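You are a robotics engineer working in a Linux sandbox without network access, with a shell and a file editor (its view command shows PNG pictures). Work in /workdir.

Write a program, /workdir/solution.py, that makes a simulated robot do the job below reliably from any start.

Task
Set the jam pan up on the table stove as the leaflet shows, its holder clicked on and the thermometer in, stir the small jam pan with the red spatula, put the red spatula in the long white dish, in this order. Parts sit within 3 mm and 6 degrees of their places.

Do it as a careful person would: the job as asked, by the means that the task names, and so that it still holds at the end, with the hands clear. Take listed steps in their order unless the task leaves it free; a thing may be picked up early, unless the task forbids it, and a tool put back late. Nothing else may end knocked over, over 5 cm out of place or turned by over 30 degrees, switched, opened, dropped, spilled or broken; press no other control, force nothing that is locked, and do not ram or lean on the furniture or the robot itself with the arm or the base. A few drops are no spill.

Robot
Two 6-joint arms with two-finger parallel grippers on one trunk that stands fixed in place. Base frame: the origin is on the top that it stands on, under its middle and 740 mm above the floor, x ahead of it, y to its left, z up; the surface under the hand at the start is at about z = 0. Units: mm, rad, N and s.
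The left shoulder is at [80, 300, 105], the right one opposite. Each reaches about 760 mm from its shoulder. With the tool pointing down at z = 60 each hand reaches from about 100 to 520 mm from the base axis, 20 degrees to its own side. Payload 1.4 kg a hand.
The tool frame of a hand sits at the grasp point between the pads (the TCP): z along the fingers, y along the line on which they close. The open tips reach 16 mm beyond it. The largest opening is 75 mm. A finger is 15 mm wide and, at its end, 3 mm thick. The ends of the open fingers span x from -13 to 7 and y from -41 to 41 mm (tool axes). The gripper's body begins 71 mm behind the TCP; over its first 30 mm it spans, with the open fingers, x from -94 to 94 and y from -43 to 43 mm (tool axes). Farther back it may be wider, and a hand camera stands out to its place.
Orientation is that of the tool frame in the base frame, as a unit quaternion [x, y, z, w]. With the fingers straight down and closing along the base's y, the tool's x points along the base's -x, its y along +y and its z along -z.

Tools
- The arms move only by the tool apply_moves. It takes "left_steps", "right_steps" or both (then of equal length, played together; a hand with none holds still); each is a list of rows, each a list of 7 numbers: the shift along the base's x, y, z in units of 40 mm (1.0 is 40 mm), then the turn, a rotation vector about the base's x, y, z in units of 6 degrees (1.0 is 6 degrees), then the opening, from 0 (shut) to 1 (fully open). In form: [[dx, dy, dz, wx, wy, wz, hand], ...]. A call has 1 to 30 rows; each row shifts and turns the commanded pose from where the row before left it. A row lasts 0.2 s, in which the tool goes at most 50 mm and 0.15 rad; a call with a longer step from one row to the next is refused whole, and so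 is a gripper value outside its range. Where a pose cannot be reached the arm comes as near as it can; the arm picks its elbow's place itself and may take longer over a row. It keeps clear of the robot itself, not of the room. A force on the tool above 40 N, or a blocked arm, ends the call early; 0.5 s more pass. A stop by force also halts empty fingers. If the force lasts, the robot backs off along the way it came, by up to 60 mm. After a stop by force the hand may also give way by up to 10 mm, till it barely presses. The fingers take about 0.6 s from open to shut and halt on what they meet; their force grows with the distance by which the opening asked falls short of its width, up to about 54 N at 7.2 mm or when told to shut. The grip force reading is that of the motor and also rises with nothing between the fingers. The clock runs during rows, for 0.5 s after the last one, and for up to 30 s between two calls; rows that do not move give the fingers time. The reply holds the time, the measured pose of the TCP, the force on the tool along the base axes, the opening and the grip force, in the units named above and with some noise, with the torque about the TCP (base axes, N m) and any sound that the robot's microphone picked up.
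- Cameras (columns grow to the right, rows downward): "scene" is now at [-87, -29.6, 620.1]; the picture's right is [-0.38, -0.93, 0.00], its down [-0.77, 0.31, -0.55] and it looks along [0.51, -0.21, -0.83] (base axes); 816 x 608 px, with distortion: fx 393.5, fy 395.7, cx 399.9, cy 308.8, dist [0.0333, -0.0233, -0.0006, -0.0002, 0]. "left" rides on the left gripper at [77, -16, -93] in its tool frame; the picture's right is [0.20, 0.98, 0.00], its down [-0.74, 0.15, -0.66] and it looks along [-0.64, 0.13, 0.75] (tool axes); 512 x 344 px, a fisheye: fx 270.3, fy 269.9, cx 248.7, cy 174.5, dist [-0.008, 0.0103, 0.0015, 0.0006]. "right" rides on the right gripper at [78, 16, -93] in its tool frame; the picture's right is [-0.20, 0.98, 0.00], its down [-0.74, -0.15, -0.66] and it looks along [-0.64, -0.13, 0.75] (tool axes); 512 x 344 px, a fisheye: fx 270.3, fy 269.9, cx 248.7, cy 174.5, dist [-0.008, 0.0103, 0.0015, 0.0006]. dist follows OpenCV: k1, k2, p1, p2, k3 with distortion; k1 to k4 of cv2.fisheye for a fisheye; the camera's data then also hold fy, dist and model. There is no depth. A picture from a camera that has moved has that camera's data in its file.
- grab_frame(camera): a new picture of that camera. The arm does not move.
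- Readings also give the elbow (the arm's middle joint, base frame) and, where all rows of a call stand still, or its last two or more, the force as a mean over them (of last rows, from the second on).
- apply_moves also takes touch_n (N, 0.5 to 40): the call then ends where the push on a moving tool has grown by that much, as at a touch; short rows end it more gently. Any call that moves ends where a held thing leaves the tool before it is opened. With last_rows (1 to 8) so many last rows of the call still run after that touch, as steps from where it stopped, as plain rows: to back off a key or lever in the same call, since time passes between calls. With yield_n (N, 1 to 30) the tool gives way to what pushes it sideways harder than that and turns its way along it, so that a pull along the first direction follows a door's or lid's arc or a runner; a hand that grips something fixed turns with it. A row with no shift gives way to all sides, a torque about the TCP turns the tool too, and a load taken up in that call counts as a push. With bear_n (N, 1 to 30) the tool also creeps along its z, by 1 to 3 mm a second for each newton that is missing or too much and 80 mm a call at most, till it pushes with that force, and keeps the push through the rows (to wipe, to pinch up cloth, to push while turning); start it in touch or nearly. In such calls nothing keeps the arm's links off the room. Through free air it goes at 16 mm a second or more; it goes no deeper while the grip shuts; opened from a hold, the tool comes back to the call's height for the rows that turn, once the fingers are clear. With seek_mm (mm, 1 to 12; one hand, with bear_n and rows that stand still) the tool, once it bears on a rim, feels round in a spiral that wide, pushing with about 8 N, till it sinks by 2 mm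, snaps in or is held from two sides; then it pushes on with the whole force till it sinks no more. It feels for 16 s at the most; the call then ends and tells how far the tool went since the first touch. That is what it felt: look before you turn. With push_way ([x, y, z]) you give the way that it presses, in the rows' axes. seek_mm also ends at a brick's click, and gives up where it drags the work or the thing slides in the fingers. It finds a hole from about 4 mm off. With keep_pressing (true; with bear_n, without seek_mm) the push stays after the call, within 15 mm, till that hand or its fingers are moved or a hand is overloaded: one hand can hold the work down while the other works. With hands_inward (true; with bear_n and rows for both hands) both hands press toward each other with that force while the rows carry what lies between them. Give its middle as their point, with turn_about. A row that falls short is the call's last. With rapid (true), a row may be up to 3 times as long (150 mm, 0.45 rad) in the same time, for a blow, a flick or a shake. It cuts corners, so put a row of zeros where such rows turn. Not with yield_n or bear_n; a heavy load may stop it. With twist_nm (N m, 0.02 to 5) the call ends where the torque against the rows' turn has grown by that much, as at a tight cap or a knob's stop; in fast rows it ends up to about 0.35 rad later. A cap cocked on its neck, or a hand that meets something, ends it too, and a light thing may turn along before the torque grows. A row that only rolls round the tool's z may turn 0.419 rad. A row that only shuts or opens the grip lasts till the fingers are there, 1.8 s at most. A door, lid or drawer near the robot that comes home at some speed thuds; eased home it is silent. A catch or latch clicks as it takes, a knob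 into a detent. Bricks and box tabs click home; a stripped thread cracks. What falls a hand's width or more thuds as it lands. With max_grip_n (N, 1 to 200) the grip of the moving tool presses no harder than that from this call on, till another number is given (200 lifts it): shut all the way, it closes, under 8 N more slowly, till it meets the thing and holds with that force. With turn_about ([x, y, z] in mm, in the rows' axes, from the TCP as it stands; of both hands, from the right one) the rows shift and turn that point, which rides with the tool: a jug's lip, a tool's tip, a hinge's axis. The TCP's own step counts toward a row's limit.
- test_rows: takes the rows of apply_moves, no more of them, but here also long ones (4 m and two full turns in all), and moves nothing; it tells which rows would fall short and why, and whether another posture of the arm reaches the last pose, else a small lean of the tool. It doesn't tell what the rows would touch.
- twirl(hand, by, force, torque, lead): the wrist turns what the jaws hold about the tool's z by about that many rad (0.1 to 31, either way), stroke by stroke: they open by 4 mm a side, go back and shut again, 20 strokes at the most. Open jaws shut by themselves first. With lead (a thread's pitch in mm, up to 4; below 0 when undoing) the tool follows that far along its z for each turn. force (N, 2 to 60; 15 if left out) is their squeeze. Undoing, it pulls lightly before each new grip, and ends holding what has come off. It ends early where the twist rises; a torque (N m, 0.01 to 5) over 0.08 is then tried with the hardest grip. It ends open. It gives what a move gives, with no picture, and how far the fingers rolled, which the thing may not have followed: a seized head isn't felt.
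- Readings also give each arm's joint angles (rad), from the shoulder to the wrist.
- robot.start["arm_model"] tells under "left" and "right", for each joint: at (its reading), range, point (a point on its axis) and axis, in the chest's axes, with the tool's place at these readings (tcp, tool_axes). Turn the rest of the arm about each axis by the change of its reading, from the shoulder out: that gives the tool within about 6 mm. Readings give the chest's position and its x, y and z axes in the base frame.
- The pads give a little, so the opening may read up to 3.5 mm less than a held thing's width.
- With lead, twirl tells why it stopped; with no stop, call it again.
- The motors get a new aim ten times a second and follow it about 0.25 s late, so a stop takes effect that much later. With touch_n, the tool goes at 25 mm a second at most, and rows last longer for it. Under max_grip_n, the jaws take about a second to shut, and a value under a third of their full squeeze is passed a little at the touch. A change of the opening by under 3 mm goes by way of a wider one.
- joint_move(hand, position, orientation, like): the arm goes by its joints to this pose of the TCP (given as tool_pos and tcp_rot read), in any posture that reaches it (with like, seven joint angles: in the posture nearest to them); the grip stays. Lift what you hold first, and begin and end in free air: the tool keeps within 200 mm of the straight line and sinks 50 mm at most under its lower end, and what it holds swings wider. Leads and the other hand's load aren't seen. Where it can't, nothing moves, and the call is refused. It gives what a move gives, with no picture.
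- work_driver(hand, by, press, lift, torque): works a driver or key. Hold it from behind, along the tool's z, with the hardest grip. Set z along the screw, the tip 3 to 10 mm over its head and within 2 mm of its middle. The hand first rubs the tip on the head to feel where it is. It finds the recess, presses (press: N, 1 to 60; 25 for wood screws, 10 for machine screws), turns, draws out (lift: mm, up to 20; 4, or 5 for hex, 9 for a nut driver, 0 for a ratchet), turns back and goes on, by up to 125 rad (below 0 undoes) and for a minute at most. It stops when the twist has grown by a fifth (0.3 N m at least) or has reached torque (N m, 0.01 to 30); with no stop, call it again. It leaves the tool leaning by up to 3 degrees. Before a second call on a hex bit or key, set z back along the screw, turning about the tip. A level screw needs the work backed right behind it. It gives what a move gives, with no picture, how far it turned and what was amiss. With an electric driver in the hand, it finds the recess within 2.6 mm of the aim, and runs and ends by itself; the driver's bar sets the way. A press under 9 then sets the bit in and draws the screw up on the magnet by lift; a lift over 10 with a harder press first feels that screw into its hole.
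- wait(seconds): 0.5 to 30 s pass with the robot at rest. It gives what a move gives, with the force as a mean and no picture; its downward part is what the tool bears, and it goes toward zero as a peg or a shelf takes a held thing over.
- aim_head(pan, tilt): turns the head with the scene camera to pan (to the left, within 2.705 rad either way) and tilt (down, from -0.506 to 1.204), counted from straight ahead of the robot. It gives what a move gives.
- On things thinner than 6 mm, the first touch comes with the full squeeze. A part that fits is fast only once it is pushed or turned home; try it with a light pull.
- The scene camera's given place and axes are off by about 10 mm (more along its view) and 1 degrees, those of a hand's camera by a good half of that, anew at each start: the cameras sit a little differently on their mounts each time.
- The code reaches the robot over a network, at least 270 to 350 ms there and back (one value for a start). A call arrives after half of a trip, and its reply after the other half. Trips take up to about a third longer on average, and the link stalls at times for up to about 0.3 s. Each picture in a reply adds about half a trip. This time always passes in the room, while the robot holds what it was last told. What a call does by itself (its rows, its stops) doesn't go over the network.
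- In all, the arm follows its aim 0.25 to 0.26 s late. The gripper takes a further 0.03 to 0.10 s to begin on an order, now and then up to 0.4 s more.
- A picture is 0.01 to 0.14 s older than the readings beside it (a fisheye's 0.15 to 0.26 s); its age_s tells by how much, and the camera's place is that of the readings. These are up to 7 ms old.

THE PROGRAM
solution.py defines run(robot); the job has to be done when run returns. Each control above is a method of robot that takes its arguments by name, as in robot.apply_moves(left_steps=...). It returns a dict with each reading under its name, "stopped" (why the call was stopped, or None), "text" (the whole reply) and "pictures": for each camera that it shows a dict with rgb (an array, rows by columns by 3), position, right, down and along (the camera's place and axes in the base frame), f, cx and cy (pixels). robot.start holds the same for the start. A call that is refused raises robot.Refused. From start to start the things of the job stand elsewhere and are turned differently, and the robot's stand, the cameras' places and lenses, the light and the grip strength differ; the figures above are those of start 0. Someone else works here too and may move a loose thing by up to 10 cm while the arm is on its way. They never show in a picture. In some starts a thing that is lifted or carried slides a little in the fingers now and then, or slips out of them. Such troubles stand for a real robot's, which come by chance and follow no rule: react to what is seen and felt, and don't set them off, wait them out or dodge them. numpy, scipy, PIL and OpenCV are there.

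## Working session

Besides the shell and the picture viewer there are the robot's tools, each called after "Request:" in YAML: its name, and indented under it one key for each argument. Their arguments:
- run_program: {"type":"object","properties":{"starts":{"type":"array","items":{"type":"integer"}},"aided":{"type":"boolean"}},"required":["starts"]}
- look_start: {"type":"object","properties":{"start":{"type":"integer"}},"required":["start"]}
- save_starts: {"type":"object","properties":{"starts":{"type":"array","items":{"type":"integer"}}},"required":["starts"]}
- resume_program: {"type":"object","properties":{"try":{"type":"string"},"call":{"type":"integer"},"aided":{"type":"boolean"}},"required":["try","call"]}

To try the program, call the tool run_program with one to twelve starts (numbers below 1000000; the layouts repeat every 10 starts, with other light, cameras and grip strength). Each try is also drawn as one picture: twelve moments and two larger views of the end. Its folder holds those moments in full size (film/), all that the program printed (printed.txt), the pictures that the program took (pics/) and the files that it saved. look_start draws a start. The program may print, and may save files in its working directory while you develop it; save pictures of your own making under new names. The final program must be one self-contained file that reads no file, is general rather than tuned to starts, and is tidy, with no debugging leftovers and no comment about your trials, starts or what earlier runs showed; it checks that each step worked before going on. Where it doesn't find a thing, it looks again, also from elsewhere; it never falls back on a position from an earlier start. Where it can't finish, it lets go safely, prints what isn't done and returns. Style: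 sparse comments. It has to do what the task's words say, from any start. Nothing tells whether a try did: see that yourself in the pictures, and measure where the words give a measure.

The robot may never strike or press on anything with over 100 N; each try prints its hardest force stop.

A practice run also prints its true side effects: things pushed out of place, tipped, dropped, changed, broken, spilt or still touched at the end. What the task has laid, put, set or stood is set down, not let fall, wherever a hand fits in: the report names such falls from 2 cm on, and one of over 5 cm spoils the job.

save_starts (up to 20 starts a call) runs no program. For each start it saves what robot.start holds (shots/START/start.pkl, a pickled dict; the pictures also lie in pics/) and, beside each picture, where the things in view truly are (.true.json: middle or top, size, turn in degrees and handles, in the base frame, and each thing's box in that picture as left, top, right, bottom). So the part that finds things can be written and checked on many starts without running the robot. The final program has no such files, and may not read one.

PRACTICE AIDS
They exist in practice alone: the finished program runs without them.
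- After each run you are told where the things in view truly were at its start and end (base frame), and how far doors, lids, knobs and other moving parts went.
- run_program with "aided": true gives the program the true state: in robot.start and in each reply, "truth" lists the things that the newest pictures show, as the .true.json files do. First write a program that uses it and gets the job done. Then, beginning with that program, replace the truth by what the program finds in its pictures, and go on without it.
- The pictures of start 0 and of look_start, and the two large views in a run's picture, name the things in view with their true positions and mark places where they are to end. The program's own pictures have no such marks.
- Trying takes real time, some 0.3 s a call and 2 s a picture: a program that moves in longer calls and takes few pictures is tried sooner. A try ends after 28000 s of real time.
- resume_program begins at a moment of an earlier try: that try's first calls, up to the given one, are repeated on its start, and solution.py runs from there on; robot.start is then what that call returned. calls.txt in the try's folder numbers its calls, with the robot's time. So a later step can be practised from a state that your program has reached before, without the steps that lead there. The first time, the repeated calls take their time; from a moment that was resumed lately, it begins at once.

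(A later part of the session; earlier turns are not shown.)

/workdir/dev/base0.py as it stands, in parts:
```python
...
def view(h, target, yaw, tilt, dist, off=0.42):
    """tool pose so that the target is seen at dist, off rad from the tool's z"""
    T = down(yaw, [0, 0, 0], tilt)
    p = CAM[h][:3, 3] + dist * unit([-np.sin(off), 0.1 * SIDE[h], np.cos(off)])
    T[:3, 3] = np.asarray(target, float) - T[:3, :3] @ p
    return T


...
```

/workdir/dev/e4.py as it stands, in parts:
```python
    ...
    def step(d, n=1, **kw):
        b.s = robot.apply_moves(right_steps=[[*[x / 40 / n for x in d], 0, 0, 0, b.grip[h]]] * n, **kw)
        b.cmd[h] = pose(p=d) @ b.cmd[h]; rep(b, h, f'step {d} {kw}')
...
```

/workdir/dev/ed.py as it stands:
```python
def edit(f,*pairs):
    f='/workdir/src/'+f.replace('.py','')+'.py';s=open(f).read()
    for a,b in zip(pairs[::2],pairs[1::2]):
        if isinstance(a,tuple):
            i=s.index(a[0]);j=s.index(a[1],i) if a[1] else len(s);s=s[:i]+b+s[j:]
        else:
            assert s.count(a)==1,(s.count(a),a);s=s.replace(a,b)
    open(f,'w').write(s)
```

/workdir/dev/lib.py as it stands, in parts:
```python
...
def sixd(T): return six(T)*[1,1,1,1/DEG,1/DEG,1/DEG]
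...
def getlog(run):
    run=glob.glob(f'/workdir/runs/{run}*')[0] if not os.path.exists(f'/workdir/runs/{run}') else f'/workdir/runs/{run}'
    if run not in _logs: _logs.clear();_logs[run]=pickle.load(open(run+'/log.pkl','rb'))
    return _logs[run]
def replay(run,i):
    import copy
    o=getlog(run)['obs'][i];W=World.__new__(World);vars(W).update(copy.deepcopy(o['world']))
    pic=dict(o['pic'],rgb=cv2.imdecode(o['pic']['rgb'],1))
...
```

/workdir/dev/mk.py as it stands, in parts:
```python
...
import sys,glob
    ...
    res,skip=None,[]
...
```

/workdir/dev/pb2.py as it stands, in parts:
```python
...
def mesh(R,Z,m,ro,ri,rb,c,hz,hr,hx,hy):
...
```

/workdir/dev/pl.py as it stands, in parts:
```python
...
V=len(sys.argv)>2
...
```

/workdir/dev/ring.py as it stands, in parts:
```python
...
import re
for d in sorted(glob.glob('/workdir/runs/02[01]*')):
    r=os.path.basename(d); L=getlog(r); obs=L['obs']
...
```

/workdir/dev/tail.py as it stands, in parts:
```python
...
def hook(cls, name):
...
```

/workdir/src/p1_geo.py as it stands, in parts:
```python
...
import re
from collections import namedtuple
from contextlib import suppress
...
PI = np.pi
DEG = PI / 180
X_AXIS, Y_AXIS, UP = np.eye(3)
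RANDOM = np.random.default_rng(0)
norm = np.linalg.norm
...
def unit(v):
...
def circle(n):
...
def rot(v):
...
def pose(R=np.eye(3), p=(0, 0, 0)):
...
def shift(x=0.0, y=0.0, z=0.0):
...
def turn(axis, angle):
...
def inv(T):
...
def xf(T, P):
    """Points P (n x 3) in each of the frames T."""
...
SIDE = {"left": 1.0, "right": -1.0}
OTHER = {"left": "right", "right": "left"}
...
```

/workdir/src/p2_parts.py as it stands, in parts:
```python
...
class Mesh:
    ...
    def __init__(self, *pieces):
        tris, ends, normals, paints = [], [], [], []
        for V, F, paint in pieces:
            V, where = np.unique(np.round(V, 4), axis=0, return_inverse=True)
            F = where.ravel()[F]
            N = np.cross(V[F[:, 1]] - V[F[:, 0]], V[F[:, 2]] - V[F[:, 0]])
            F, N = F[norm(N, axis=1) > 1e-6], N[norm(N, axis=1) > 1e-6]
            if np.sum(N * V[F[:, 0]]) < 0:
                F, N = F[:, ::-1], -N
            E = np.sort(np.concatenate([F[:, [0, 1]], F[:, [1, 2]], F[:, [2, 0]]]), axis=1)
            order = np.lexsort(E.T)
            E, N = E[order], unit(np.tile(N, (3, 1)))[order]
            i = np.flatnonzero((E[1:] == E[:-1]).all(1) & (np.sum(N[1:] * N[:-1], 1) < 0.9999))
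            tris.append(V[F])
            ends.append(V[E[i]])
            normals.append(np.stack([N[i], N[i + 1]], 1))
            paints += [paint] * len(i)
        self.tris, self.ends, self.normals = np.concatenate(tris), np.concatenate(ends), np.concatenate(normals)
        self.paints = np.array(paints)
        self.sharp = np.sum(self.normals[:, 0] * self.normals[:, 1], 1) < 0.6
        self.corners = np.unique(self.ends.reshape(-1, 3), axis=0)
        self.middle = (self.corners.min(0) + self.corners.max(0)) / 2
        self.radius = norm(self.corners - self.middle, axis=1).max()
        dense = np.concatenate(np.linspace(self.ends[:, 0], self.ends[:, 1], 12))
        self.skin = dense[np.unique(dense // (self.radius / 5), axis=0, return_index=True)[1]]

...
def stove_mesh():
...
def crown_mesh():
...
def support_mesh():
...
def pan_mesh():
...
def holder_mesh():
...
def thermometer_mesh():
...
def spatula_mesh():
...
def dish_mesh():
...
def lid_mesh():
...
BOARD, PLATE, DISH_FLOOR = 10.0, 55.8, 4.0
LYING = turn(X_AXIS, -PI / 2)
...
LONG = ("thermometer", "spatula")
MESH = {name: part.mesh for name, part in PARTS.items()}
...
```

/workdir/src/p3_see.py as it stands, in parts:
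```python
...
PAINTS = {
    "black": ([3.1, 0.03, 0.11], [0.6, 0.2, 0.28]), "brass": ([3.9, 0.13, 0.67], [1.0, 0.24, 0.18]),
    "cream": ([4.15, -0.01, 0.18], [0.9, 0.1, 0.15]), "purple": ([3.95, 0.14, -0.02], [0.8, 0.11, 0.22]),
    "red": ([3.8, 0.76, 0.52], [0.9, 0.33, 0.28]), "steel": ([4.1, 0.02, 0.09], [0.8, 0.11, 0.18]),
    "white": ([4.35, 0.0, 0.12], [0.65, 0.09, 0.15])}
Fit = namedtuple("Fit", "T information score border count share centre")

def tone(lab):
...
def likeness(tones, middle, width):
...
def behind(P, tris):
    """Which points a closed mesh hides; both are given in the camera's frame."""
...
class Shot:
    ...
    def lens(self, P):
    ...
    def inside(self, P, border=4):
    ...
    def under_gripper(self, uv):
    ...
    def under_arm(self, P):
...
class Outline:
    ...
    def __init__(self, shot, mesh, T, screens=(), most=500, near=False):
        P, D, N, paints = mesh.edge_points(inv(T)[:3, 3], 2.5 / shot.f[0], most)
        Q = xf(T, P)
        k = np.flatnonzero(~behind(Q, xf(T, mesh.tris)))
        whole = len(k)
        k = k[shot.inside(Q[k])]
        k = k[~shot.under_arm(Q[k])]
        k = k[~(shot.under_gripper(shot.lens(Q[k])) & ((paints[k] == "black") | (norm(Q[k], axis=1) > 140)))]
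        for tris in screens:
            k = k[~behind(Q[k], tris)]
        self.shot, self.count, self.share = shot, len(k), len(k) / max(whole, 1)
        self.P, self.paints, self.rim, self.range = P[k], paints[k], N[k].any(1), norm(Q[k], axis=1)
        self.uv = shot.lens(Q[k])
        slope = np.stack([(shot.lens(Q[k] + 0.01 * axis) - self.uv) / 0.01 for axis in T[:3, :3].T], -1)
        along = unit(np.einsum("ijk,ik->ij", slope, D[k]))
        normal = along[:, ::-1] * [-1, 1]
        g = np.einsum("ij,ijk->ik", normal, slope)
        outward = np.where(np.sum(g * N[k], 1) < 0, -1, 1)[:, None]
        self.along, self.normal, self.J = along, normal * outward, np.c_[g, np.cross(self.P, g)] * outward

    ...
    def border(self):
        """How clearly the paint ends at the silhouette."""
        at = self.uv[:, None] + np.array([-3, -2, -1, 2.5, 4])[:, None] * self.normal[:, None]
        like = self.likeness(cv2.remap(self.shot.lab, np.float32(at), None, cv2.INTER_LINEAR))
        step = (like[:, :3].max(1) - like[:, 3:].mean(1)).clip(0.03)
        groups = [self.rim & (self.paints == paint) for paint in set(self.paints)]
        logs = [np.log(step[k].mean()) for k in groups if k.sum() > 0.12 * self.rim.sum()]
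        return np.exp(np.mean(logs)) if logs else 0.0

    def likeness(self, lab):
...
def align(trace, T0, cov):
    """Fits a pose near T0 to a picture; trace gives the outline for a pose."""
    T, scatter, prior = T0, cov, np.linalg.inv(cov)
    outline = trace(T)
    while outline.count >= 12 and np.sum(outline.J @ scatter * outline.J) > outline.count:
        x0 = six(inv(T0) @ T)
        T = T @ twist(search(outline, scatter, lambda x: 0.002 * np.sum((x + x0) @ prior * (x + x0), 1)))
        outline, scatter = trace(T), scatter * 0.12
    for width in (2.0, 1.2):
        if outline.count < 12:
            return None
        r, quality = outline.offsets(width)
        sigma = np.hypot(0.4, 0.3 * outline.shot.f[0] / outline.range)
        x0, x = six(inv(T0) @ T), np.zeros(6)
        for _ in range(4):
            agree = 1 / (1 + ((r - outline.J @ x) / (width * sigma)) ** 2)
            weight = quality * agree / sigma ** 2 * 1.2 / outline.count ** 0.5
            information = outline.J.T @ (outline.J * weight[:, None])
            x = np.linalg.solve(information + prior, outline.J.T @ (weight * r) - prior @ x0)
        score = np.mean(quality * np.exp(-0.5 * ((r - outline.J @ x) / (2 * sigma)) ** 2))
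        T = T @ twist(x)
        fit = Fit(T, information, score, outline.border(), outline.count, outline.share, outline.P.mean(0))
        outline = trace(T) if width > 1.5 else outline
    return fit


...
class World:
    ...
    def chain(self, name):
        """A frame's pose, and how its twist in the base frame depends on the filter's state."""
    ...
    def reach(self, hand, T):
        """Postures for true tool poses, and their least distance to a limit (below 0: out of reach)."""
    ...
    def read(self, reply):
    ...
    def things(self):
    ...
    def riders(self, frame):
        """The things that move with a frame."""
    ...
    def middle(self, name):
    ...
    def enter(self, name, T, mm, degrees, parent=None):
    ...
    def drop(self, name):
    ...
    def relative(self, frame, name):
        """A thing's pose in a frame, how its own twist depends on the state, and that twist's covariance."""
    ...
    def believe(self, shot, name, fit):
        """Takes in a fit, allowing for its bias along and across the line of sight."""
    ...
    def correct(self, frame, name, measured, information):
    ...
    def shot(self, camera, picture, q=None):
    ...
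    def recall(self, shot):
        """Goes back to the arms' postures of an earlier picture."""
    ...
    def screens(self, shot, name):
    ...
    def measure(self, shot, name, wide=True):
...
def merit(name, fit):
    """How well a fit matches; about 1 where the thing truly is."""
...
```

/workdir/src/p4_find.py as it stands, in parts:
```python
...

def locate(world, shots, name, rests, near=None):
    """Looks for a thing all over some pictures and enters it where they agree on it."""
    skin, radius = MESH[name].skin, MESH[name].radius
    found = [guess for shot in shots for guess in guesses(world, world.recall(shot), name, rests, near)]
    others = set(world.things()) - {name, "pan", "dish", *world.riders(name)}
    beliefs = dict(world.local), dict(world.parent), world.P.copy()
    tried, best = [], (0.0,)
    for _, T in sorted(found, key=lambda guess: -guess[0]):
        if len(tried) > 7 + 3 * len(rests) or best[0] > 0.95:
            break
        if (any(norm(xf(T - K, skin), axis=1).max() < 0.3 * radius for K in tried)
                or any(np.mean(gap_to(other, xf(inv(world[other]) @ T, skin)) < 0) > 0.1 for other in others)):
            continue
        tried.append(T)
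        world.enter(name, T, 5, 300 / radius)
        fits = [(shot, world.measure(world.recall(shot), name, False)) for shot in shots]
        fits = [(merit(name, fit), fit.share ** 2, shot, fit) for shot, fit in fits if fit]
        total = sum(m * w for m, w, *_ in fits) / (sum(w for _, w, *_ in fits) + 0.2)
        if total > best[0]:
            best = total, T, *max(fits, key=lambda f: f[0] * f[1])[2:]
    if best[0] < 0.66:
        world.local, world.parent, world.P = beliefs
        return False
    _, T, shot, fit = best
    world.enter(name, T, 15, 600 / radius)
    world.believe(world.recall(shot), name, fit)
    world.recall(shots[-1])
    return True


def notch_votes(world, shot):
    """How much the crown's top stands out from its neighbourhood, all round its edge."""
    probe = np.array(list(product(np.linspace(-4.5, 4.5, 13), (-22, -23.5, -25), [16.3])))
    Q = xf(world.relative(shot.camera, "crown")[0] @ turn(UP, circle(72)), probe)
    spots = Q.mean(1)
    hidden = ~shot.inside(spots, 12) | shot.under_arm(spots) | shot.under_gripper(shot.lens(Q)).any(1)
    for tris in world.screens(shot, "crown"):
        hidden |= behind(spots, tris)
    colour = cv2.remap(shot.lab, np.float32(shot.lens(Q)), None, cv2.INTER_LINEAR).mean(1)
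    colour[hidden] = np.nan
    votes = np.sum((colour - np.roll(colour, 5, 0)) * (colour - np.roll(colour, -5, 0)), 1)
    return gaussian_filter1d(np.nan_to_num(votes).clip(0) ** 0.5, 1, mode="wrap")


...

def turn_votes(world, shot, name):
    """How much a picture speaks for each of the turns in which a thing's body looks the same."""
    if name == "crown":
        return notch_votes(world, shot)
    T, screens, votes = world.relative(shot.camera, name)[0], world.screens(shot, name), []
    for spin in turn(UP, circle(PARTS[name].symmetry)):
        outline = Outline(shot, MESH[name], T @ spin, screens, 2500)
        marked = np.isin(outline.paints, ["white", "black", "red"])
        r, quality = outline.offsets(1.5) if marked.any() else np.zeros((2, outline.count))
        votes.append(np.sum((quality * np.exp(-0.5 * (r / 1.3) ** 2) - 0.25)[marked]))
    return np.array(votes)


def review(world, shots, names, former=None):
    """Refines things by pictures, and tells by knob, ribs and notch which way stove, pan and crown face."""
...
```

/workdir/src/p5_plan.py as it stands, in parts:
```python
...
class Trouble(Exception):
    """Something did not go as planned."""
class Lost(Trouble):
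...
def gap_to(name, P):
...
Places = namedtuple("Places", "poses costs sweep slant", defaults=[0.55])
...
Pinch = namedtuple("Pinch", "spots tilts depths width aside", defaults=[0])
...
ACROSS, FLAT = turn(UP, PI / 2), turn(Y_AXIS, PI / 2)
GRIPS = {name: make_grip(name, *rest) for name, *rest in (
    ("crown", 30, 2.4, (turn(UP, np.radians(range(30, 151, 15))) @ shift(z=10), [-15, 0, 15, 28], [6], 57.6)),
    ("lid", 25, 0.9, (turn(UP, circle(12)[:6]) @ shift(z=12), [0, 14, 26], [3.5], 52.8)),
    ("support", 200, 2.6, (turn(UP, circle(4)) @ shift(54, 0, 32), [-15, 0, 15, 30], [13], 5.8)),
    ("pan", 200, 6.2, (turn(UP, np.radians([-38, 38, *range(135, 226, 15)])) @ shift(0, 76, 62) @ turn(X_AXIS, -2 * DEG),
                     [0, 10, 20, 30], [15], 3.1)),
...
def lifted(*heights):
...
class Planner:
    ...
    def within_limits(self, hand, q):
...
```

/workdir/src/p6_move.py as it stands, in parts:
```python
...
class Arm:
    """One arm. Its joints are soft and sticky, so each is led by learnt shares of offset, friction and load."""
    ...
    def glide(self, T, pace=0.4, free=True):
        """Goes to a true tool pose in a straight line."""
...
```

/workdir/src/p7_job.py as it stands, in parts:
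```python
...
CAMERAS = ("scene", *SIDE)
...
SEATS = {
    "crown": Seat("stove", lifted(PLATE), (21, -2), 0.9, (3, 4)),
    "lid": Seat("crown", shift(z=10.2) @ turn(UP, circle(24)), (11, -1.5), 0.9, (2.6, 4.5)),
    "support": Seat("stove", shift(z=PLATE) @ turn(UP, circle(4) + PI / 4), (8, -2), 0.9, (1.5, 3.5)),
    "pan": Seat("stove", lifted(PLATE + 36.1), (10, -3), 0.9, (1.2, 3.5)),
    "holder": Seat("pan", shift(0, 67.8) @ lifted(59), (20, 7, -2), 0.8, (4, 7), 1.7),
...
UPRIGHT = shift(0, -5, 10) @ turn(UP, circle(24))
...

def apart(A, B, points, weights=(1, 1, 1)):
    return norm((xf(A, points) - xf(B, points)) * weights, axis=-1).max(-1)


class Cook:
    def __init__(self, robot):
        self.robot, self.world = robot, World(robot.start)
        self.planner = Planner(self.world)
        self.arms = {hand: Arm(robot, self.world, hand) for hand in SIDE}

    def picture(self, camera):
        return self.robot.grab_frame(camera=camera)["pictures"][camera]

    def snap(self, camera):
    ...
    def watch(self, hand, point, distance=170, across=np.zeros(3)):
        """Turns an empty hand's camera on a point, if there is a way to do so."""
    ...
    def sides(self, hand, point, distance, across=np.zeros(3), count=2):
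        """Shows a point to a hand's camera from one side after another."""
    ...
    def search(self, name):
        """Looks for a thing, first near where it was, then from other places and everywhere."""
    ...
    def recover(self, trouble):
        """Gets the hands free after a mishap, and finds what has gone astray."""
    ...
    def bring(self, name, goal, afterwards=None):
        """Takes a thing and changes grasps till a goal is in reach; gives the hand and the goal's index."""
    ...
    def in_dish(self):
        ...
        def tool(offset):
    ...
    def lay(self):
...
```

```bash
cd /workdir/dev && cat > x_stir.py <<'E'
_follow=Arm.follow
IMS=[]
def jam_view(C,txt):
    W=C.world;shot=C.snap('scene');g=np.stack(np.meshgrid(np.arange(-80,80,1.25),np.arange(-80,80,1.25)),-1)
    Q=xf(W.relative(shot.camera,'pan')[0],np.dstack([g,np.full(g.shape[:2],36.)]))
    im=cv2.remap((255*np.clip(cv2.cvtColor(shot.lab,cv2.COLOR_Lab2BGR),0,1)**.7).astype(np.uint8),np.float32(shot.lens(Q)),None,cv2.INTER_LINEAR)
    cv2.putText(im,txt,(2,14),0,.5,(0,255,0));IMS.append(im)
@hook(Cook,'stir')
def _(old,C):
    def follow(A,path,*a):
        if len(path)<100: return _follow(A,path,*a)
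        W=A.world;T=W[A.hand].copy();c=(W['pan']-W['spatula'])[:3,3]*[1,1,0]
        for r,n in ((14,4),(17,4),(20,1),(20,1),(20,1),(20,1),(23,1),(23,1),(23,1),(23,1),(26,2),(26,2)):
            ring=pose(p=c)@shift(r*np.cos(circle(24)),r*np.sin(circle(24)))@T
            _follow(A,np.tile(W.reach(A.hand,ring)[0],(n,1)),0.25,False);jam_view(C,'%d x%d'%(r,n))
        cv2.imwrite('jam.png',np.hstack(IMS));raise KeyboardInterrupt
    Arm.follow=follow
    old(C)
E
cd ..; python dev/mk.py resume=021_start34561:stir extra=x_stir.py
```

```text
call 242
2010 lines
```

Request:
resume_program:
  try: "021_start34561"
  call: 242

```text
start 34561: the program ran to its end; ended at 514 s after 52 calls; force stops 0; side effects: stove spatula is still touched; picture: runs/022_start34561/film.png
truly, at the start (base frame, mm): table stove middle [273.0, 44.0, 36.0], turned 166.0 degrees; brass burner crown middle [347.0, -210.0, 18.0], turned -17.0 degrees; small burner lid middle [442.0, -206.0, 20.0], turned -177.0 degrees; pan support middle [257.0, 362.0, 32.0], turned 128.0 degrees; small jam pan middle [481.0, 385.0, 48.0], turned -90.0 degrees; sugar thermometer middle [362.0, -390.0, 28.0], turned -87.0 degrees; thermometer holder middle [239.0, -215.0, 40.0], turned -87.0 degrees; red spatula middle [351.0, -305.0, 28.0], turned -87.0 degrees; stove dish top [595.0, -330.0, 4.0], turned -90.0 degrees; tool board middle [360.0, -290.0, 20.0], turned -87.0 degrees; pan board middle [390.0, 360.0, 5.0], turned -90.0 degrees; long white dish middle [595.0, -330.0, 8.0], turned -90.0 degrees; checked tea towel middle [330.0, -528.0, 26.0], its own corners [[342.0, -460.0, 1.0], [235.0, -494.0, 1.0], [270.0, -588.0, 1.0], [355.0, -480.0, 38.0]], 21% lying open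; blue t-shirt middle [354.0, 610.0, 32.0], its own corners (two of the hem, then the upper outer ends) [[350.0, 689.0, 1.0], [358.0, 617.0, 1.0], [256.0, 561.0, 1.0], [431.0, 665.0, 1.0]], the middle of its top edge [332.0, 526.0, 5.0], 20% lying open; table stove leaflet middle [670.0, 45.0, 133.0], turned -90.0 degrees; green jar cloth middle [628.0, 615.0, 15.0], its own corners [[594.0, 658.0, 3.0], [609.0, 524.0, 35.0], [683.0, 519.0, 10.0], [699.0, 663.0, 1.0]], 39% lying open
truly, at the end (base frame, mm): table stove middle [273.0, 44.0, 36.0], turned 166.0 degrees; pan support middle [270.0, 40.0, 78.0], turned 77.0 degrees; small jam pan middle [272.0, 35.0, 130.0], turned 168.0 degrees; sugar thermometer middle [260.0, -22.0, 199.0], turned -12.0 degrees; thermometer holder middle [259.0, -28.0, 167.0], turned 168.0 degrees; red spatula middle [298.0, 30.0, 230.0], turned -60.0 degrees; stove dish top [595.0, -330.0, 4.0], turned -90.0 degrees; gift board middle [455.0, 230.0, 765.0], turned 0.0 degrees; pan board middle [390.0, 360.0, 5.0], turned -90.0 degrees; table stove leaflet middle [670.0, 45.0, 133.0], turned -90.0 degrees
```

View /workdir/runs/022_start34561/jam.png

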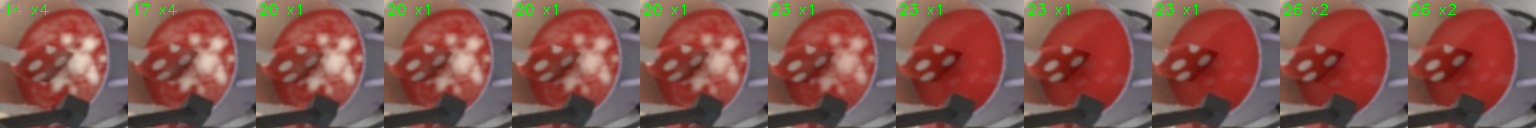

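```bash
cd /workdir/dev && cat pl.py && cat > e.py <<'E'
from ed import edit
edit('p2_parts',
'''        tris, ends, normals, paints = [], [], [], []
''','''        tris, ends, normals, paints, areas = [], [], [], [], Counter()
''',
'''            paints += [paint] * len(i)
''','''            paints += [paint] * len(i)
            areas[paint] += norm(np.cross(*np.diff(V[F.T], axis=0)), axis=1).sum()
''',
'''        self.paints = np.array(paints)
''','''        self.paints = np.array(paints)
        self.coats = [paint for paint, area in areas.items() if area > 0.1 * sum(areas.values())]
''')
edit('p1_geo','import namedtuple','import Counter, namedtuple')
edit('p3_see',
'score border count share centre','score border count share cover centre',
'''        whole = len(k)
''','''        facing = paints[k]
''',
'''len(k) / max(whole, 1)
''','''len(k) / max(len(facing), 1)
        self.coats = [paints[k] == coat for coat in mesh.coats]
        self.cover = min(np.sum(paints[k] == coat) / max(np.sum(facing == coat), 1) for coat in mesh.coats)
''',
'''        groups = [self.rim & (self.paints == paint) for paint in set(self.paints)]
        logs = [np.log(step[k].mean()) for k in groups if k.sum() > 0.12 * self.rim.sum()]
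''','''        logs = [np.log(step[k].mean()) for k in self.rim & self.coats if k.sum() > 0.06 * self.rim.sum()]
''',
'''        fit = Fit(T, information, score, outline.border(), outline.count, outline.share, outline.P.mean(0))
''','''        fit = Fit(T, information, score, outline.border(), outline.count, outline.share, outline.cover, outline.P.mean(0))
''')
edit('p4_find',
'''best[0] > 0.95:''','''best[0] > 0.95 and name not in (*LONG, "holder"):''',
'''        if (any(norm(xf(T - K, skin), axis=1).max() < 0.3 * radius for K in tried)
                or any(np.mean(gap_to(other, xf(inv(world[other]) @ T, skin)) < 0) > 0.1 for other in others)):
''','''        if (any(apart(T, K, skin) < 0.3 * radius for K in tried)
                or any(sunk(name, T, other, world[other]) or sunk(other, world[other], name, T) for other in others)):
''',
'fit.share ** 2, shot','fit.cover ** 2, shot',
'''def locate(''','''def sunk(name, T, other, U):
    """Whether a thing at the pose T lies partly inside another at the pose U."""
    return np.mean(gap_to(other, xf(inv(U) @ T, MESH[name].skin)) < 0) > 0.1


def locate(''',
('def notch_votes','def turn_votes'),'''def colours(world, shot, name, spots, screens=()):
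    """The colours of spots on a thing; NaN where they are hidden."""
    Q = xf(world.relative(shot.camera, name)[0], spots)
    uv = np.float32(shot.lens(Q))
    hidden = np.any([~shot.inside(Q), shot.under_arm(Q), shot.under_gripper(uv), *(behind(Q, tris) for tris in screens)], 0)
    return np.where(hidden[:, None], np.nan, cv2.remap(shot.lab, uv[None], None, cv2.INTER_LINEAR)[0])


def red_in_dish(world, shot):
    """How many square millimetres of the dish's inside show red."""
    spots = np.array(list(product(range(-135, 136, 5), range(-40, 41, 5), [8])))
    return 25 * np.sum(likeness(tone(colours(world, shot, "dish", spots)), *PAINTS["red"]) > 0.4)


def sugar_share(world, shot):
    """How much of the jam is not plain red; NaN where too little of it is in view."""
    spots = np.array([(x, y, 36) for x, y in product(range(-36, 37, 3), repeat=2) if np.hypot(x, y) < 38])
    red = likeness(tone(colours(world, shot, "pan", spots, world.screens(shot, None))), *PAINTS["red"])
    return np.sum(red < 0.5) / np.sum(red >= 0) if np.mean(red >= 0) > 0.35 else np.nan


def notch_votes(world, shot):
    """How much the crown's top stands out from its neighbourhood, all round its edge."""
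    probe = np.array(list(product(np.linspace(-4.5, 4.5, 13), (-22, -23.5, -25), [16.3])))
    spots = np.concatenate(xf(turn(UP, circle(72)), probe))
    colour = colours(world, shot, "crown", spots, world.screens(shot, "crown")).reshape(72, -1, 3).mean(1)
    votes = np.sum((colour - np.roll(colour, 5, 0)) * (colour - np.roll(colour, -5, 0)), 1)
    return gaussian_filter1d(np.nan_to_num(votes).clip(0) ** 0.5, 1, mode="wrap")


''')
edit('p7_job',('def apart','class Cook'),'')
E
python e.py; grep -n "^def \|^[A-Z_]* =" ../src/p1_geo.py; sed -n 1,20p ../src/p1_geo.py
```

```text
from lib import *
SEAT={'crown':('stove',shift(z=PLATE)[None],22),'lid':('crown',shift(z=10.2)@turn(UP,circle(24)),12),'support':('stove',shift(z=PLATE)@turn(UP,circle(4)+PI/4),8),
 'pan':('stove',shift(z=PLATE+35.4)[None],12),'holder':('pan',shift(0,71.3,58.7)[None],22),'thermometer':('holder',shift(0,-6.35,-54.7)@turn(UP,circle(2)),90)}
def desc(T): return '%s yaw %.0f down %.0f'%(T[:3,3].round(),np.arctan2(-T[1,0],-T[0,0])/DEG,np.arccos(-T[2,2]*.99999)/DEG)
def bring(W,P,n,goal,after=None):
    for it in range(8):
        t=time.time()
        try: kind,h,k,x=P.plan(n,goal,after)
        except Trouble as e: print('   ',n,'FAIL',e);return
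        t=time.time()-t;t2=time.time();r=[]
        def go(h,T):
            q=W.reach(h,T)[0];o=OTHER[h]
            way=np.linspace(W.posture(h),q,6)
            try:
                if not W.riders(o) and P.freedom(o,way)(W.posture(o)[None])[0]<40:
                    qo=P.refuge(o,way);r.append(-len(P.route(o,qo)));setq(o,qo)
                r.append(len(P.route(h,q)))
            except Trouble as e: r.append('NOWAY')
            setq(h,q)
        def setq(h,q): W.q[h]=W.link_q[h]=q-W.bend(h,q)
        def jump(h,T): setq(h,W.reach(h,T)[0])
        if kind=='take':
            T=W[n]@GRIPS[n].grasps[k];W.opening[h]=GRIPS[n].opening;go(h,T@BACK_OFF);jump(h,T);W.attach(n,h,0,0);jump(h,shift(z=30)@T)
        elif kind=='pass':
            T=x@inv(W.local[n]);go(h,T);W.opening[OTHER[h]]=GRIPS[n].opening;go(OTHER[h],x@GRIPS[n].grasps[k]@BACK_OFF);jump(OTHER[h],x@GRIPS[n].grasps[k]);W.attach(n,OTHER[h],0,0);jump(h,T@BACK_OFF)
        else:
            T=x@inv(W.local[n]);go(h,(shift(z=40) if kind=='rest' else goal.sweep[-1])@T)
            if not after: jump(h,T);W.attach(n,None,0,0);jump(h,T@BACK_OFF)
        if kind!='finish' or V: print('   ',n,kind,h,'%.1f'%0,desc(T),r,GRIPS[n].widths[k] if kind in('take','pass') else k,'%.1fs %.1fs'%(t,time.time()-t2))
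        if kind=='finish': return
V=len(sys.argv)>2
for st in eval(sys.argv[1]):
    s,L,O=load(f'007_start{st}');W=World(s);P=Planner(W)
    for n in MESH: W.enter(n,O[n],1,1)
    W.read(dict(L[0],text=""));P.map_room();print(st,round(heading(O['stove'])/DEG))
    for n,(b,S,rise) in SEAT.items():
        bring(W,P,n,Places(W[b]@S,[0,12] if n=='thermometer' else 0,lifted(0,rise+15)))
        W.enter(n,W[b]@S[0],1,1)
    S=np.array([turn(UP,w)@turn(X_AXIS,p*DEG)@LYING@turn(UP,f+r*DEG)@shift(z=-125) for w,p,f,r in product((PI/2,-PI/2),(2,4),(0,PI),range(-30,31,10))])
    h=DISH_FLOOR+1.5-xf(S,MESH['spatula'].corners)[...,2].min(1)
    dish=Places(W['dish']@shift(z=h)@S,.15*(h-10),lifted(0,30))
    bring(W,P,'spatula',Places(W['pan']@shift(0,-5,9)@turn(UP,circle(24)),0,shift([30,-30,0,0,0],[0,0,30,-40,0],[0,0,0,0,95])),dish)
    bring(W,P,'spatula',dish)
17:PI = np.pi
18:DEG = PI / 180
20:RANDOM = np.random.default_rng(0)
26:def unit(v):
31:def wrap(a):
35:def circle(n):
39:def rot(v):
44:def pose(R=np.eye(3), p=(0, 0, 0)):
50:def shift(x=0.0, y=0.0, z=0.0):
54:def turn(axis, angle):
58:def inv(T):
63:def xf(T, P):
68:def twist(x):
72:def six(T):
76:def adjoint(T):
81:def heading(T):
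85:def spread(mm, degrees):
91:SIDE = {"left": 1.0, "right": -1.0}
92:OTHER = {"left": "right", "right": "left"}
93:Q_LOW = np.array([-2.583, -1.536, 0.035, -1.536, 0.2, -2.059])
94:Q_HIGH = np.array([3.019, 2.059, 2.65, 1.536, 2.94, 2.059])
95:BACKLASH = np.radians([0.2, 0.04, 0.02, 0.06, 0.14, 0.17])
97:LINK_WEIGHTS = [(1, 12.8, [0, 0, 132]), (2, 9.8, [120, 0, 55]), (3, 4.4, [60, 0, 5]), (4, 3.9, [35, 0, 0]),
99:MOUNT = {"left": pose(rot(np.radians([-34.34, -28.04, 74.67])), [77.5, -16, -93.2]),
103:def read_joints(reply, hand):
107:def joint_axes(hand):
112:def link_frames(hand, q):
121:def fk(hand, q):
125:def ik(hand, T):
143:def joint_twists(hand, frames):
149:def torques(hand, q, weights):
157:def own_load(hand, q):
161:def finger_back(z):
165:def finger_thickness(z):
169:def finger_balls(opening):
175:def palm_balls(hand):
182:def arm_balls(hand, q, carried):
191:def dots(P):
195:def xf_balls(T, balls):
200:def ball_gap(a, b):
"""Sets up the table stove with its jam pan, stirs the jam and lays the spatula in the dish.

Lengths are in mm and angles in rad; poses are 4 x 4 matrices in the base frame.
"""
import re
from collections import Counter, namedtuple
from contextlib import suppress
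from functools import partial
from itertools import product

import cv2
import numpy as np
from scipy.ndimage import gaussian_filter1d, maximum_filter1d
from scipy.sparse.csgraph import dijkstra
from scipy.spatial.transform import Rotation

PI = np.pi
DEG = PI / 180
X_AXIS, Y_AXIS, UP = np.eye(3)
RANDOM = np.random.default_rng(0)
```

```bash
cd /workdir/dev && sed -n 26,90p ../src/p1_geo.py && cat > e.py <<'E'
from ed import edit
edit('p1_geo','def twist(x)','''def apart(A, B, points, weights=(1, 1, 1)):
    return norm((xf(A, points) - xf(B, points)) * weights, axis=-1).max(-1)


def twist(x)''')
edit('p2_parts',
('LYING = turn','LONG = '),'''# symmetry: the turns in which a body looks the same; stand: how high it is propped up on its board;
# slack: how far its height and tilt may differ from that (mm, degrees); clarity: the score of a true fit;
# bottoms: the sides on which it can lie.
Part = namedtuple("Part", "mesh symmetry stand slack clarity bottoms", defaults=[[-UP]])
PARTS = {
    "stove": Part(stove_mesh(), 4, 0, (0.5, 0.15), 0.32),
    "pan": Part(pan_mesh(), 2, 0, (1.5, 0.7), 0.42),
    "support": Part(support_mesh(), 4, 0, (1.5, 1), 0.48),
    "spatula": Part(spatula_mesh(), 1, 12, (4, 1.5), 0.55, [Y_AXIS]),
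    "lid": Part(lid_mesh(), 36, 1.5, (2, 2), 0.72),
    "dish": Part(dish_mesh(), 2, 0, (0.5, 0.2), 0.5),
    "thermometer": Part(thermometer_mesh(), 1, 11.5, (4, 1.5), 0.4, [Y_AXIS]),
    "crown": Part(crown_mesh(), 36, 0, (1.5, 1), 0.42),
    "holder": Part(holder_mesh(), 1, 13, (4, 4), 0.37,
                   [-UP, Y_AXIS, -Y_AXIS, (0, -1, 4), (4, 3, 0), (-4, 3, 0), X_AXIS, -X_AXIS])}
''',
'''-130, -58, "black"))
''','''-130, -58, "black"))


def rests(name):
    """The poses in which a thing can lie on the plane z = 0."""
    bottoms = unit(np.array(PARTS[name].bottoms))
    T = pose(rot(unit(np.cross(UP, bottoms)) * np.arccos(-bottoms[:, 2:])))
    return shift(z=-xf(T, MESH[name].corners)[..., 2].min(1)) @ T
''')
edit('p4_find',
'def guesses(world, shot, name, rests, near=None)','def guesses(world, shot, name, near)',
'''    height = base + xf(rests[0], mesh.middle)[0, 2]
''','''    lying = [shift(z=PARTS[name].stand) @ rests(name)[0], *(shift(z=-2) @ rests(name) if name in world.fallen else [])]
    height = base + xf(lying[0], mesh.middle)[0, 2]
''',
'@ rest for rest in rests])','@ T for T in lying])',
'''    return [(score, shift(*ray''','''    return [(score, shot, shift(*ray''',
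('def sunk(','def colours('),'''def agreement(world, shots, name, T):
    """How well some pictures agree on a thing near a pose; with the refined pose and the best picture and fit."""
    trial, views = deepcopy(world), []
    trial.enter(name, T, 7, 300 / MESH[name].radius)
    for shot in shots:
        fit = trial.measure(trial.recall(shot), name, False)
        if fit:
            views.append((merit(name, fit), fit.cover ** 2, shot, fit))
            if merit(name, fit) > 0.6 and fit.cover > 0.3:
                trial.believe(shot, name, fit)
    total = sum(m * w for m, w, *_ in views) / (sum(w for _, w, *_ in views) + 0.2)
    return total, trial[name], *max(views, key=lambda view: view[0] * view[1], default=[])[2:]


def locate(world, shots, name, near=None, hunches=()):
    """Looks for a thing at some poses and all over some pictures, and enters it where they agree on it."""
    skin, radius = MESH[name].skin, MESH[name].radius
    found = [guess for shot in shots for guess in guesses(world, world.recall(shot), name, near)]
    others = set(world.things()) - {name, "pan", "dish", *world.riders(name)}
    tried, verdicts = [], [agreement(world, shots, name, T) for T in hunches]
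    for _, shot, T in sorted(found, key=lambda guess: -guess[0]):
        if (any(apart(T, K, skin) < 0.3 * radius for K in tried)
                or any(np.mean(gap_to(other, xf(inv(world[other]) @ T, skin)) < 0) > 0.1 for other in others)):
            continue
        tried.append(T)
        verdicts.append(agreement(world, dict.fromkeys([shot, *shots]), name, T))
        if len(tried) > 30 if name in world.fallen else len(tried) > 10 or verdicts[-1][0] > 0.95 and name not in LONG:
            break
    verdicts = [verdict for verdict in verdicts if verdict[0] > 0.66]
    if verdicts:
        _, T, shot, fit = max(verdicts, key=lambda verdict: verdict[0])
        world.enter(name, T, 15, 600 / radius)
        world.believe(world.recall(shot), name, fit)
    world.recall(shots[-1])
    return bool(verdicts)


''')
edit('p1_geo','from functools','from copy import deepcopy\nfrom functools')
edit('p5_plan',
'"grasps costs widths opening force weight")','"grasps costs widths final opening force weight")',
'"spots tilts depths width aside", defaults=[0])','"spots tilts depths width aside final", defaults=[0, True])',
('    """Tool poses on a thing.','    palm = xf_balls'),'''    """Tool poses on a thing. Each kind has spots (y along the closing line, z toward the upright hand),
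    tilts in degrees, depths of the fingertips below the spot, the width between the fingers, how far aside they go,
    and whether it serves for fitting the thing or only for turning it over."""
    grasps, costs, widths, final = map(np.array, zip(*[
        (spot @ turn(UP, flip) @ shift(kind.aside) @ turn(Y_AXIS, PI - tilt) @ shift(depth / 7, 0, depth - 15),
         1.5 * np.sin(tilt) ** 2 + 2 * (depth != kind.depths[0]) + rank, kind.width, kind.final)
        for rank, kind in enumerate(Pinch(*kind) for kind in kinds)
        for spot, flip, tilt, depth in product(kind.spots, circle(2), np.radians(kind.tilts), kind.depths)]))
''',
'widths[free], min(','widths[free], final[free], min(',
'''27.7, -8)),
''','''27.7, -8),
     ([shift(0, -6, 14) @ ACROSS], range(0, 360, 15), [2], 35.8, 0, False),
     (shift([-14, 14], -7, 14) @ turn(X_AXIS, PI / 2), range(-100, 101, 20), [4], 27.8, 0, False)),
''',
'''        poses = np.concatenate(pose(p=spots + BOARD * UP)[:, None] @ turn(UP, circle(24)))
''','''        poses = np.array([pose(p=spot + BOARD * UP) @ spin @ rest
                          for spot, spin, rest in product(spots, turn(UP, circle(24)), rests(name)[:3])])
''',
'''            for _ in range(2):
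                onward''','''            for _ in range(4):
                onward''')
edit('p7_job',
'UPRIGHT = shift(0, -5, 10) @ turn(UP, circle(24))','''UPRIGHT = shift(0, -2, 10) @ turn(UP, np.radians([*range(-30, 31, 10), *range(150, 211, 10)]))
ROUND = shift(31 * np.cos(circle(24)), 31 * np.sin(circle(24)))''',
'@ turn(X_AXIS, pitch * DEG) @ LYING @','@ turn(X_AXIS, (pitch - 90) * DEG) @',
'locate(world, shots[::3], name, PARTS[name].rests)','locate(world, shots[::3], name)',
'locate(world, shots, name, PARTS[name].rests)','locate(world, shots, name)',
('    def search(','    def recover('),'''    def search(self, name):
        """Looks for a thing near where it was last and at first, then from other places and everywhere."""
        world, shots, former, spots, hunches = self.world, [], {}, [], []
        if name in self.planner.first:
            former[name] = world[name]
            spots = [xf(T, MESH[name].middle)[0] * [1, 1, 0] for T in (world[name], self.planner.first[name])]
            if name in SEATS and apart(world[name], self.place(name), MESH[name].skin) < 150:
                hunches.append(self.place(name))
            if name in GRIPS:
                world.drop(name)
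        for near in 2 * spots + 4 * [None]:
            for hand in SIDE:
                point = [380, 300 * SIDE[hand] + RANDOM.uniform(-350, 350), 0] if near is None else near
                self.watch(hand, point + RANDOM.normal([0, 0, 50], 20), 220)
            shots = shots[-3:] + [self.snap(camera) for camera in CAMERAS]
            if locate(world, shots, name, near, hunches):
                return review(world, shots, [name], former)
        raise Trouble(f"the {name} is nowhere to be seen")

''',
'''            raise Trouble(f"the fingers missed the {name}")''','''            raise Lost(name)''',
'''    def misfit(self, name, place):''','''    def place(self, name):
        """The nearest of the poses in which a part sits right."""
        world, seat = self.world, SEATS[name]
        return min(world[seat.base] @ seat.poses, key=lambda T: norm(T - world[name]))

    def misfit(self, name, place):''',
'''        place = min(seat.poses, key=lambda place: norm(place - world.local[name]))
        error = self.misfit(name, world[seat.base] @ place)
''','''        error = self.misfit(name, self.place(name))
''',
'''        world.correct(seat.base, name, place, np.diag([0, 0, 5, 1e5, 1e5, 0]))
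        error = self.misfit(name, world[seat.base] @ place)
''','''        world.correct(seat.base, name, inv(world[seat.base]) @ self.place(name), np.diag([0, 0, 5, 1e5, 1e5, 0]))
        error = self.misfit(name, self.place(name))
''',
'''        sweep = shift([30, -30, 0, 0, 0], [0, 0, 30, -30, 0], [0, 0, 0, 0, 90])
        hand, k = self.bring("spatula", lambda: Places(world["pan"] @ UPRIGHT, 0, sweep), self.in_dish())
''','''        costs, sweep = 6 * UPRIGHT[:, 0, 1] ** 2, np.r_[ROUND[::3], lifted(90)]
        hand, k = self.bring("spatula", lambda: Places(world["pan"] @ UPRIGHT, costs, sweep), self.in_dish())
''',
('        angles, radii = circle(24)','    def lay('),'''        ring = self.planner.within_limits(hand, world.reach(hand, tool(ROUND))[0])
        arm.glide(tool(shift()), free=False)
        arm.follow(np.tile(ring, (5, 1)), 0.3, False)
        arm.glide(tool(shift()), free=False)
        arm.glide(tool(shift(z=90)))
        cameras = chain(["scene"], self.sides(OTHER[hand], world.middle("pan"), 220, count=3))
        if not any(sugar_share(world, self.snap(camera)) < 0.15 for camera in cameras):
            raise Trouble("the sugar is not stirred in")

''')
edit('p1_geo','import product','import chain, product')
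E
python e.py; cat > sug2.py <<'E'
from lib import *
for d in sorted(glob.glob('/workdir/runs/02[01]*')):
    r=os.path.basename(d); L=getlog(r); obs=L['obs']
    st=[i for i,o in enumerate(obs) if o.get('names')==['spatula','pan','stove']]
    if not st: continue
    after=[i for i in range(st[-1]+1,len(obs)) if (obs[i].get('names') or [0])[0]=='pan'][:4]
    f=lambda ii:np.array([sugar_share(*replay(r,i)[:2]) for i in ii])
    print(r[-6:],f(st[:6]),f(after))
E
python sug2.py; python -c "
exec(open('lib.py').read())
print({n:m.coats for n,m in MESH.items()}); print(sixd(rests('holder')[3]),sixd(rests('spatula')[0]),sixd(rests('pan')[0]))"
```

```text
def unit(v):
    v = np.asarray(v, float)
    return v / (norm(v, axis=-1, keepdims=True) + 1e-12)


def wrap(a):
    return (a + PI) % (2 * PI) - PI


def circle(n):
    return np.arange(n) * 2 * PI / n


def rot(v):
    v = np.array(v, float)
    return Rotation.from_rotvec(v.reshape(-1, 3)).as_matrix().reshape(v.shape + (3,))


def pose(R=np.eye(3), p=(0, 0, 0)):
    T = np.zeros(np.broadcast_shapes(np.shape(R)[:-2], np.shape(p)[:-1]) + (4, 4))
    T[..., :3, :3], T[..., :3, 3], T[..., 3, 3] = R, p, 1
    return T


def shift(x=0.0, y=0.0, z=0.0):
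    return pose(p=np.stack(np.broadcast_arrays(x, y, z), -1))


def turn(axis, angle):
    return pose(rot(np.multiply.outer(angle, axis)))


def inv(T):
    R = np.swapaxes(T[..., :3, :3], -1, -2)
    return pose(R, -(R @ T[..., :3, 3:])[..., 0])


def xf(T, P):
    """Points P (n x 3) in each of the frames T."""
    return P @ np.swapaxes(T[..., :3, :3], -1, -2) + T[..., None, :3, 3]


def twist(x):
    return pose(rot(x[..., 3:]), x[..., :3])


def six(T):
    return np.r_[T[:3, 3], Rotation.from_matrix(T[:3, :3]).as_rotvec()]


def adjoint(T):
    R = T[:3, :3]
    return np.block([[R, np.cross(T[:3, 3], R.T).T], [np.zeros((3, 3)), R]])


def heading(T):
    return np.arctan2(T[..., 1, 0] - T[..., 0, 1], T[..., 0, 0] + T[..., 1, 1])


def spread(mm, degrees):
    return np.diag(np.r_[np.broadcast_to(mm, 3), np.broadcast_to(degrees, 3) * DEG] ** 2)


# The arms

tart40 [0.45 0.51 0.52 0.51 0.51 0.5 ] [ nan  nan 0.51 0.29]
tart41 [0.55 0.5  0.48 0.52 0.48 0.53] [0.6  0.34 0.02 0.77]
tart42 [ nan 0.63 0.22 0.58 0.04 0.59] [ nan  nan 0.46 0.55]
tart44 [0.72 0.59 0.32  nan 0.31  nan] [0.08 0.79 0.08 0.07]
tart45 [0.53 0.38 0.58 0.38 0.58 0.4 ] [0.05 0.46 0.43 0.42]
tart48 [ nan 0.59 0.49 0.6  0.52 0.6 ] [0.55  nan 0.71 0.49]
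art115 [ nan 0.38 0.8  0.38 0.79 0.38] [0.49 0.59 0.27 0.37]
rt1238 [0.83 0.59 0.57 0.59 0.59 0.59] [ nan 0.7  0.03 0.48]
rt2344 [0.68 0.59 0.57 0.75 0.54 0.75] [0.56 0.05 0.71 0.42]
t34561 [0.52 0.54 0.16 0.54 0.29 0.6 ] [0.12 0.06 0.02 0.83]
456780 [ nan 0.54 0.57 0.55 0.57 0.55] [ nan  nan 0.45  nan]
tart53 [0.54 0.51 0.49 0.51 0.51 0.54] [0.04 0.27  nan 0.83]
tart66 [0.43 0.65 0.6  0.58 0.62 0.58] [0.01 0.53 0.03  nan]
{'stove': ['cream', 'steel'], 'pan': ['purple'], 'support': ['black'], 'spatula': ['red', 'white'], 'lid': ['black'], 'dish': ['white'], 'thermometer': ['steel', 'white', 'black'], 'crown': ['brass'], 'holder': ['red']}
[  0.     0.    30.75 165.96   0.     0.  ] [  0.   0.   5. -90.   0.   0.] [ 0.   0.  -0.3  0.   0.   0. ]
```

```bash
cd /workdir/dev && cat > sug3.py <<'E'
from lib import *
def st_(W,shot):
    spots = np.array([(x, y, 25) for x, y in product(range(-36, 37, 3), repeat=2) if np.hypot(x, y) < 38])
    a=tone(colours(W, shot, "pan", spots, W.screens(shot, None)))[:,1]
    return '%s %2.0f%% %.2f %.2f'%(shot.camera[0],100*np.mean(a>-9),*np.nanpercentile(a,[15,85])) if np.mean(a>-9)>.3 else '-'
for d in sorted(glob.glob('/workdir/runs/02[01]*')):
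    r=os.path.basename(d); L=getlog(r); obs=L['obs']
    st=[i for i,o in enumerate(obs) if o.get('names')==['spatula','pan','stove']]
    if not st: continue
    after=[i for i in range(st[-1]+1,len(obs)) if (obs[i].get('names') or [0])[0]=='pan'][:4]
    f=lambda ii:' | '.join([st_(*replay(r,i)[:2]) for i in ii])
    print(r[-4:],f(st[:3]),' >> ',f(after))
E
python sug3.py
```

```text
rt40 l 90% 0.08 0.77 | s 81% 0.11 0.78 | l 81% 0.06 0.78  >>  - | - | l 98% 0.96 1.05 | s 81% 0.95 1.01
rt41 l 85% 0.09 0.76 | s 100% 0.11 0.83 | l 100% 0.06 0.79  >>  l 100% 0.98 1.03 | l 100% -0.00 0.97 | - | s 100% 1.02 1.04
rt42 - | s 69% 0.05 0.77 | -  >>  - | - | l 85% 0.98 1.04 | s 93% 0.98 1.02
rt44 l 100% -0.00 0.62 | s 84% 0.11 0.61 | -  >>  r 71% 0.91 0.97 | r 100% 0.97 1.03 | l 65% 0.94 0.98 | s 84% 0.91 0.98
rt45 l 75% 0.07 0.76 | s 42% 0.14 0.87 | l 89% 0.03 0.80  >>  l 34% 0.61 0.92 | l 100% 0.23 0.92 | r 61% 0.24 0.72 | s 38% 0.29 0.98
rt48 - | s 88% 0.11 0.77 | r 72% 0.09 0.64  >>  r 98% 0.75 1.02 | - | l 55% 0.98 1.00 | s 89% 0.97 1.04
t115 - | s 41% 0.19 0.92 | l 100% 0.02 0.55  >>  l 99% 0.05 0.88 | l 71% 0.12 0.88 | r 32% 0.26 0.76 | s 41% 0.41 1.00
1238 l 46% -0.01 0.38 | s 91% 0.12 0.78 | l 76% 0.08 0.81  >>  - | r 100% 0.94 1.04 | - | s 87% 0.91 1.03
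2344 l 100% 0.00 0.64 | s 84% 0.09 0.63 | l 100% 0.07 0.77  >>  r 99% 0.95 1.03 | r 42% 0.89 0.94 | l 90% 0.97 1.04 | s 84% 0.96 1.02
4561 l 91% 0.07 0.73 | s 100% 0.11 0.80 | l 50% 0.31 0.84  >>  - | l 96% 0.83 0.96 | r 41% 0.89 0.92 | s 100% 1.01 1.03
6780 - | s 80% 0.10 0.76 | l 100% 0.05 0.78  >>  - | - | l 83% 0.97 1.02 | -
rt53 l 100% 0.09 0.70 | s 100% 0.13 0.84 | l 100% 0.12 0.79  >>  - | l 100% 0.75 1.00 | - | s 100% 1.02 1.05
rt66 l 51% 0.10 0.60 | s 59% 0.11 0.55 | l 100% 0.09 0.74  >>  r 79% 0.87 0.93 | r 100% 0.88 1.04 | l 84% 0.87 0.93 | -
```

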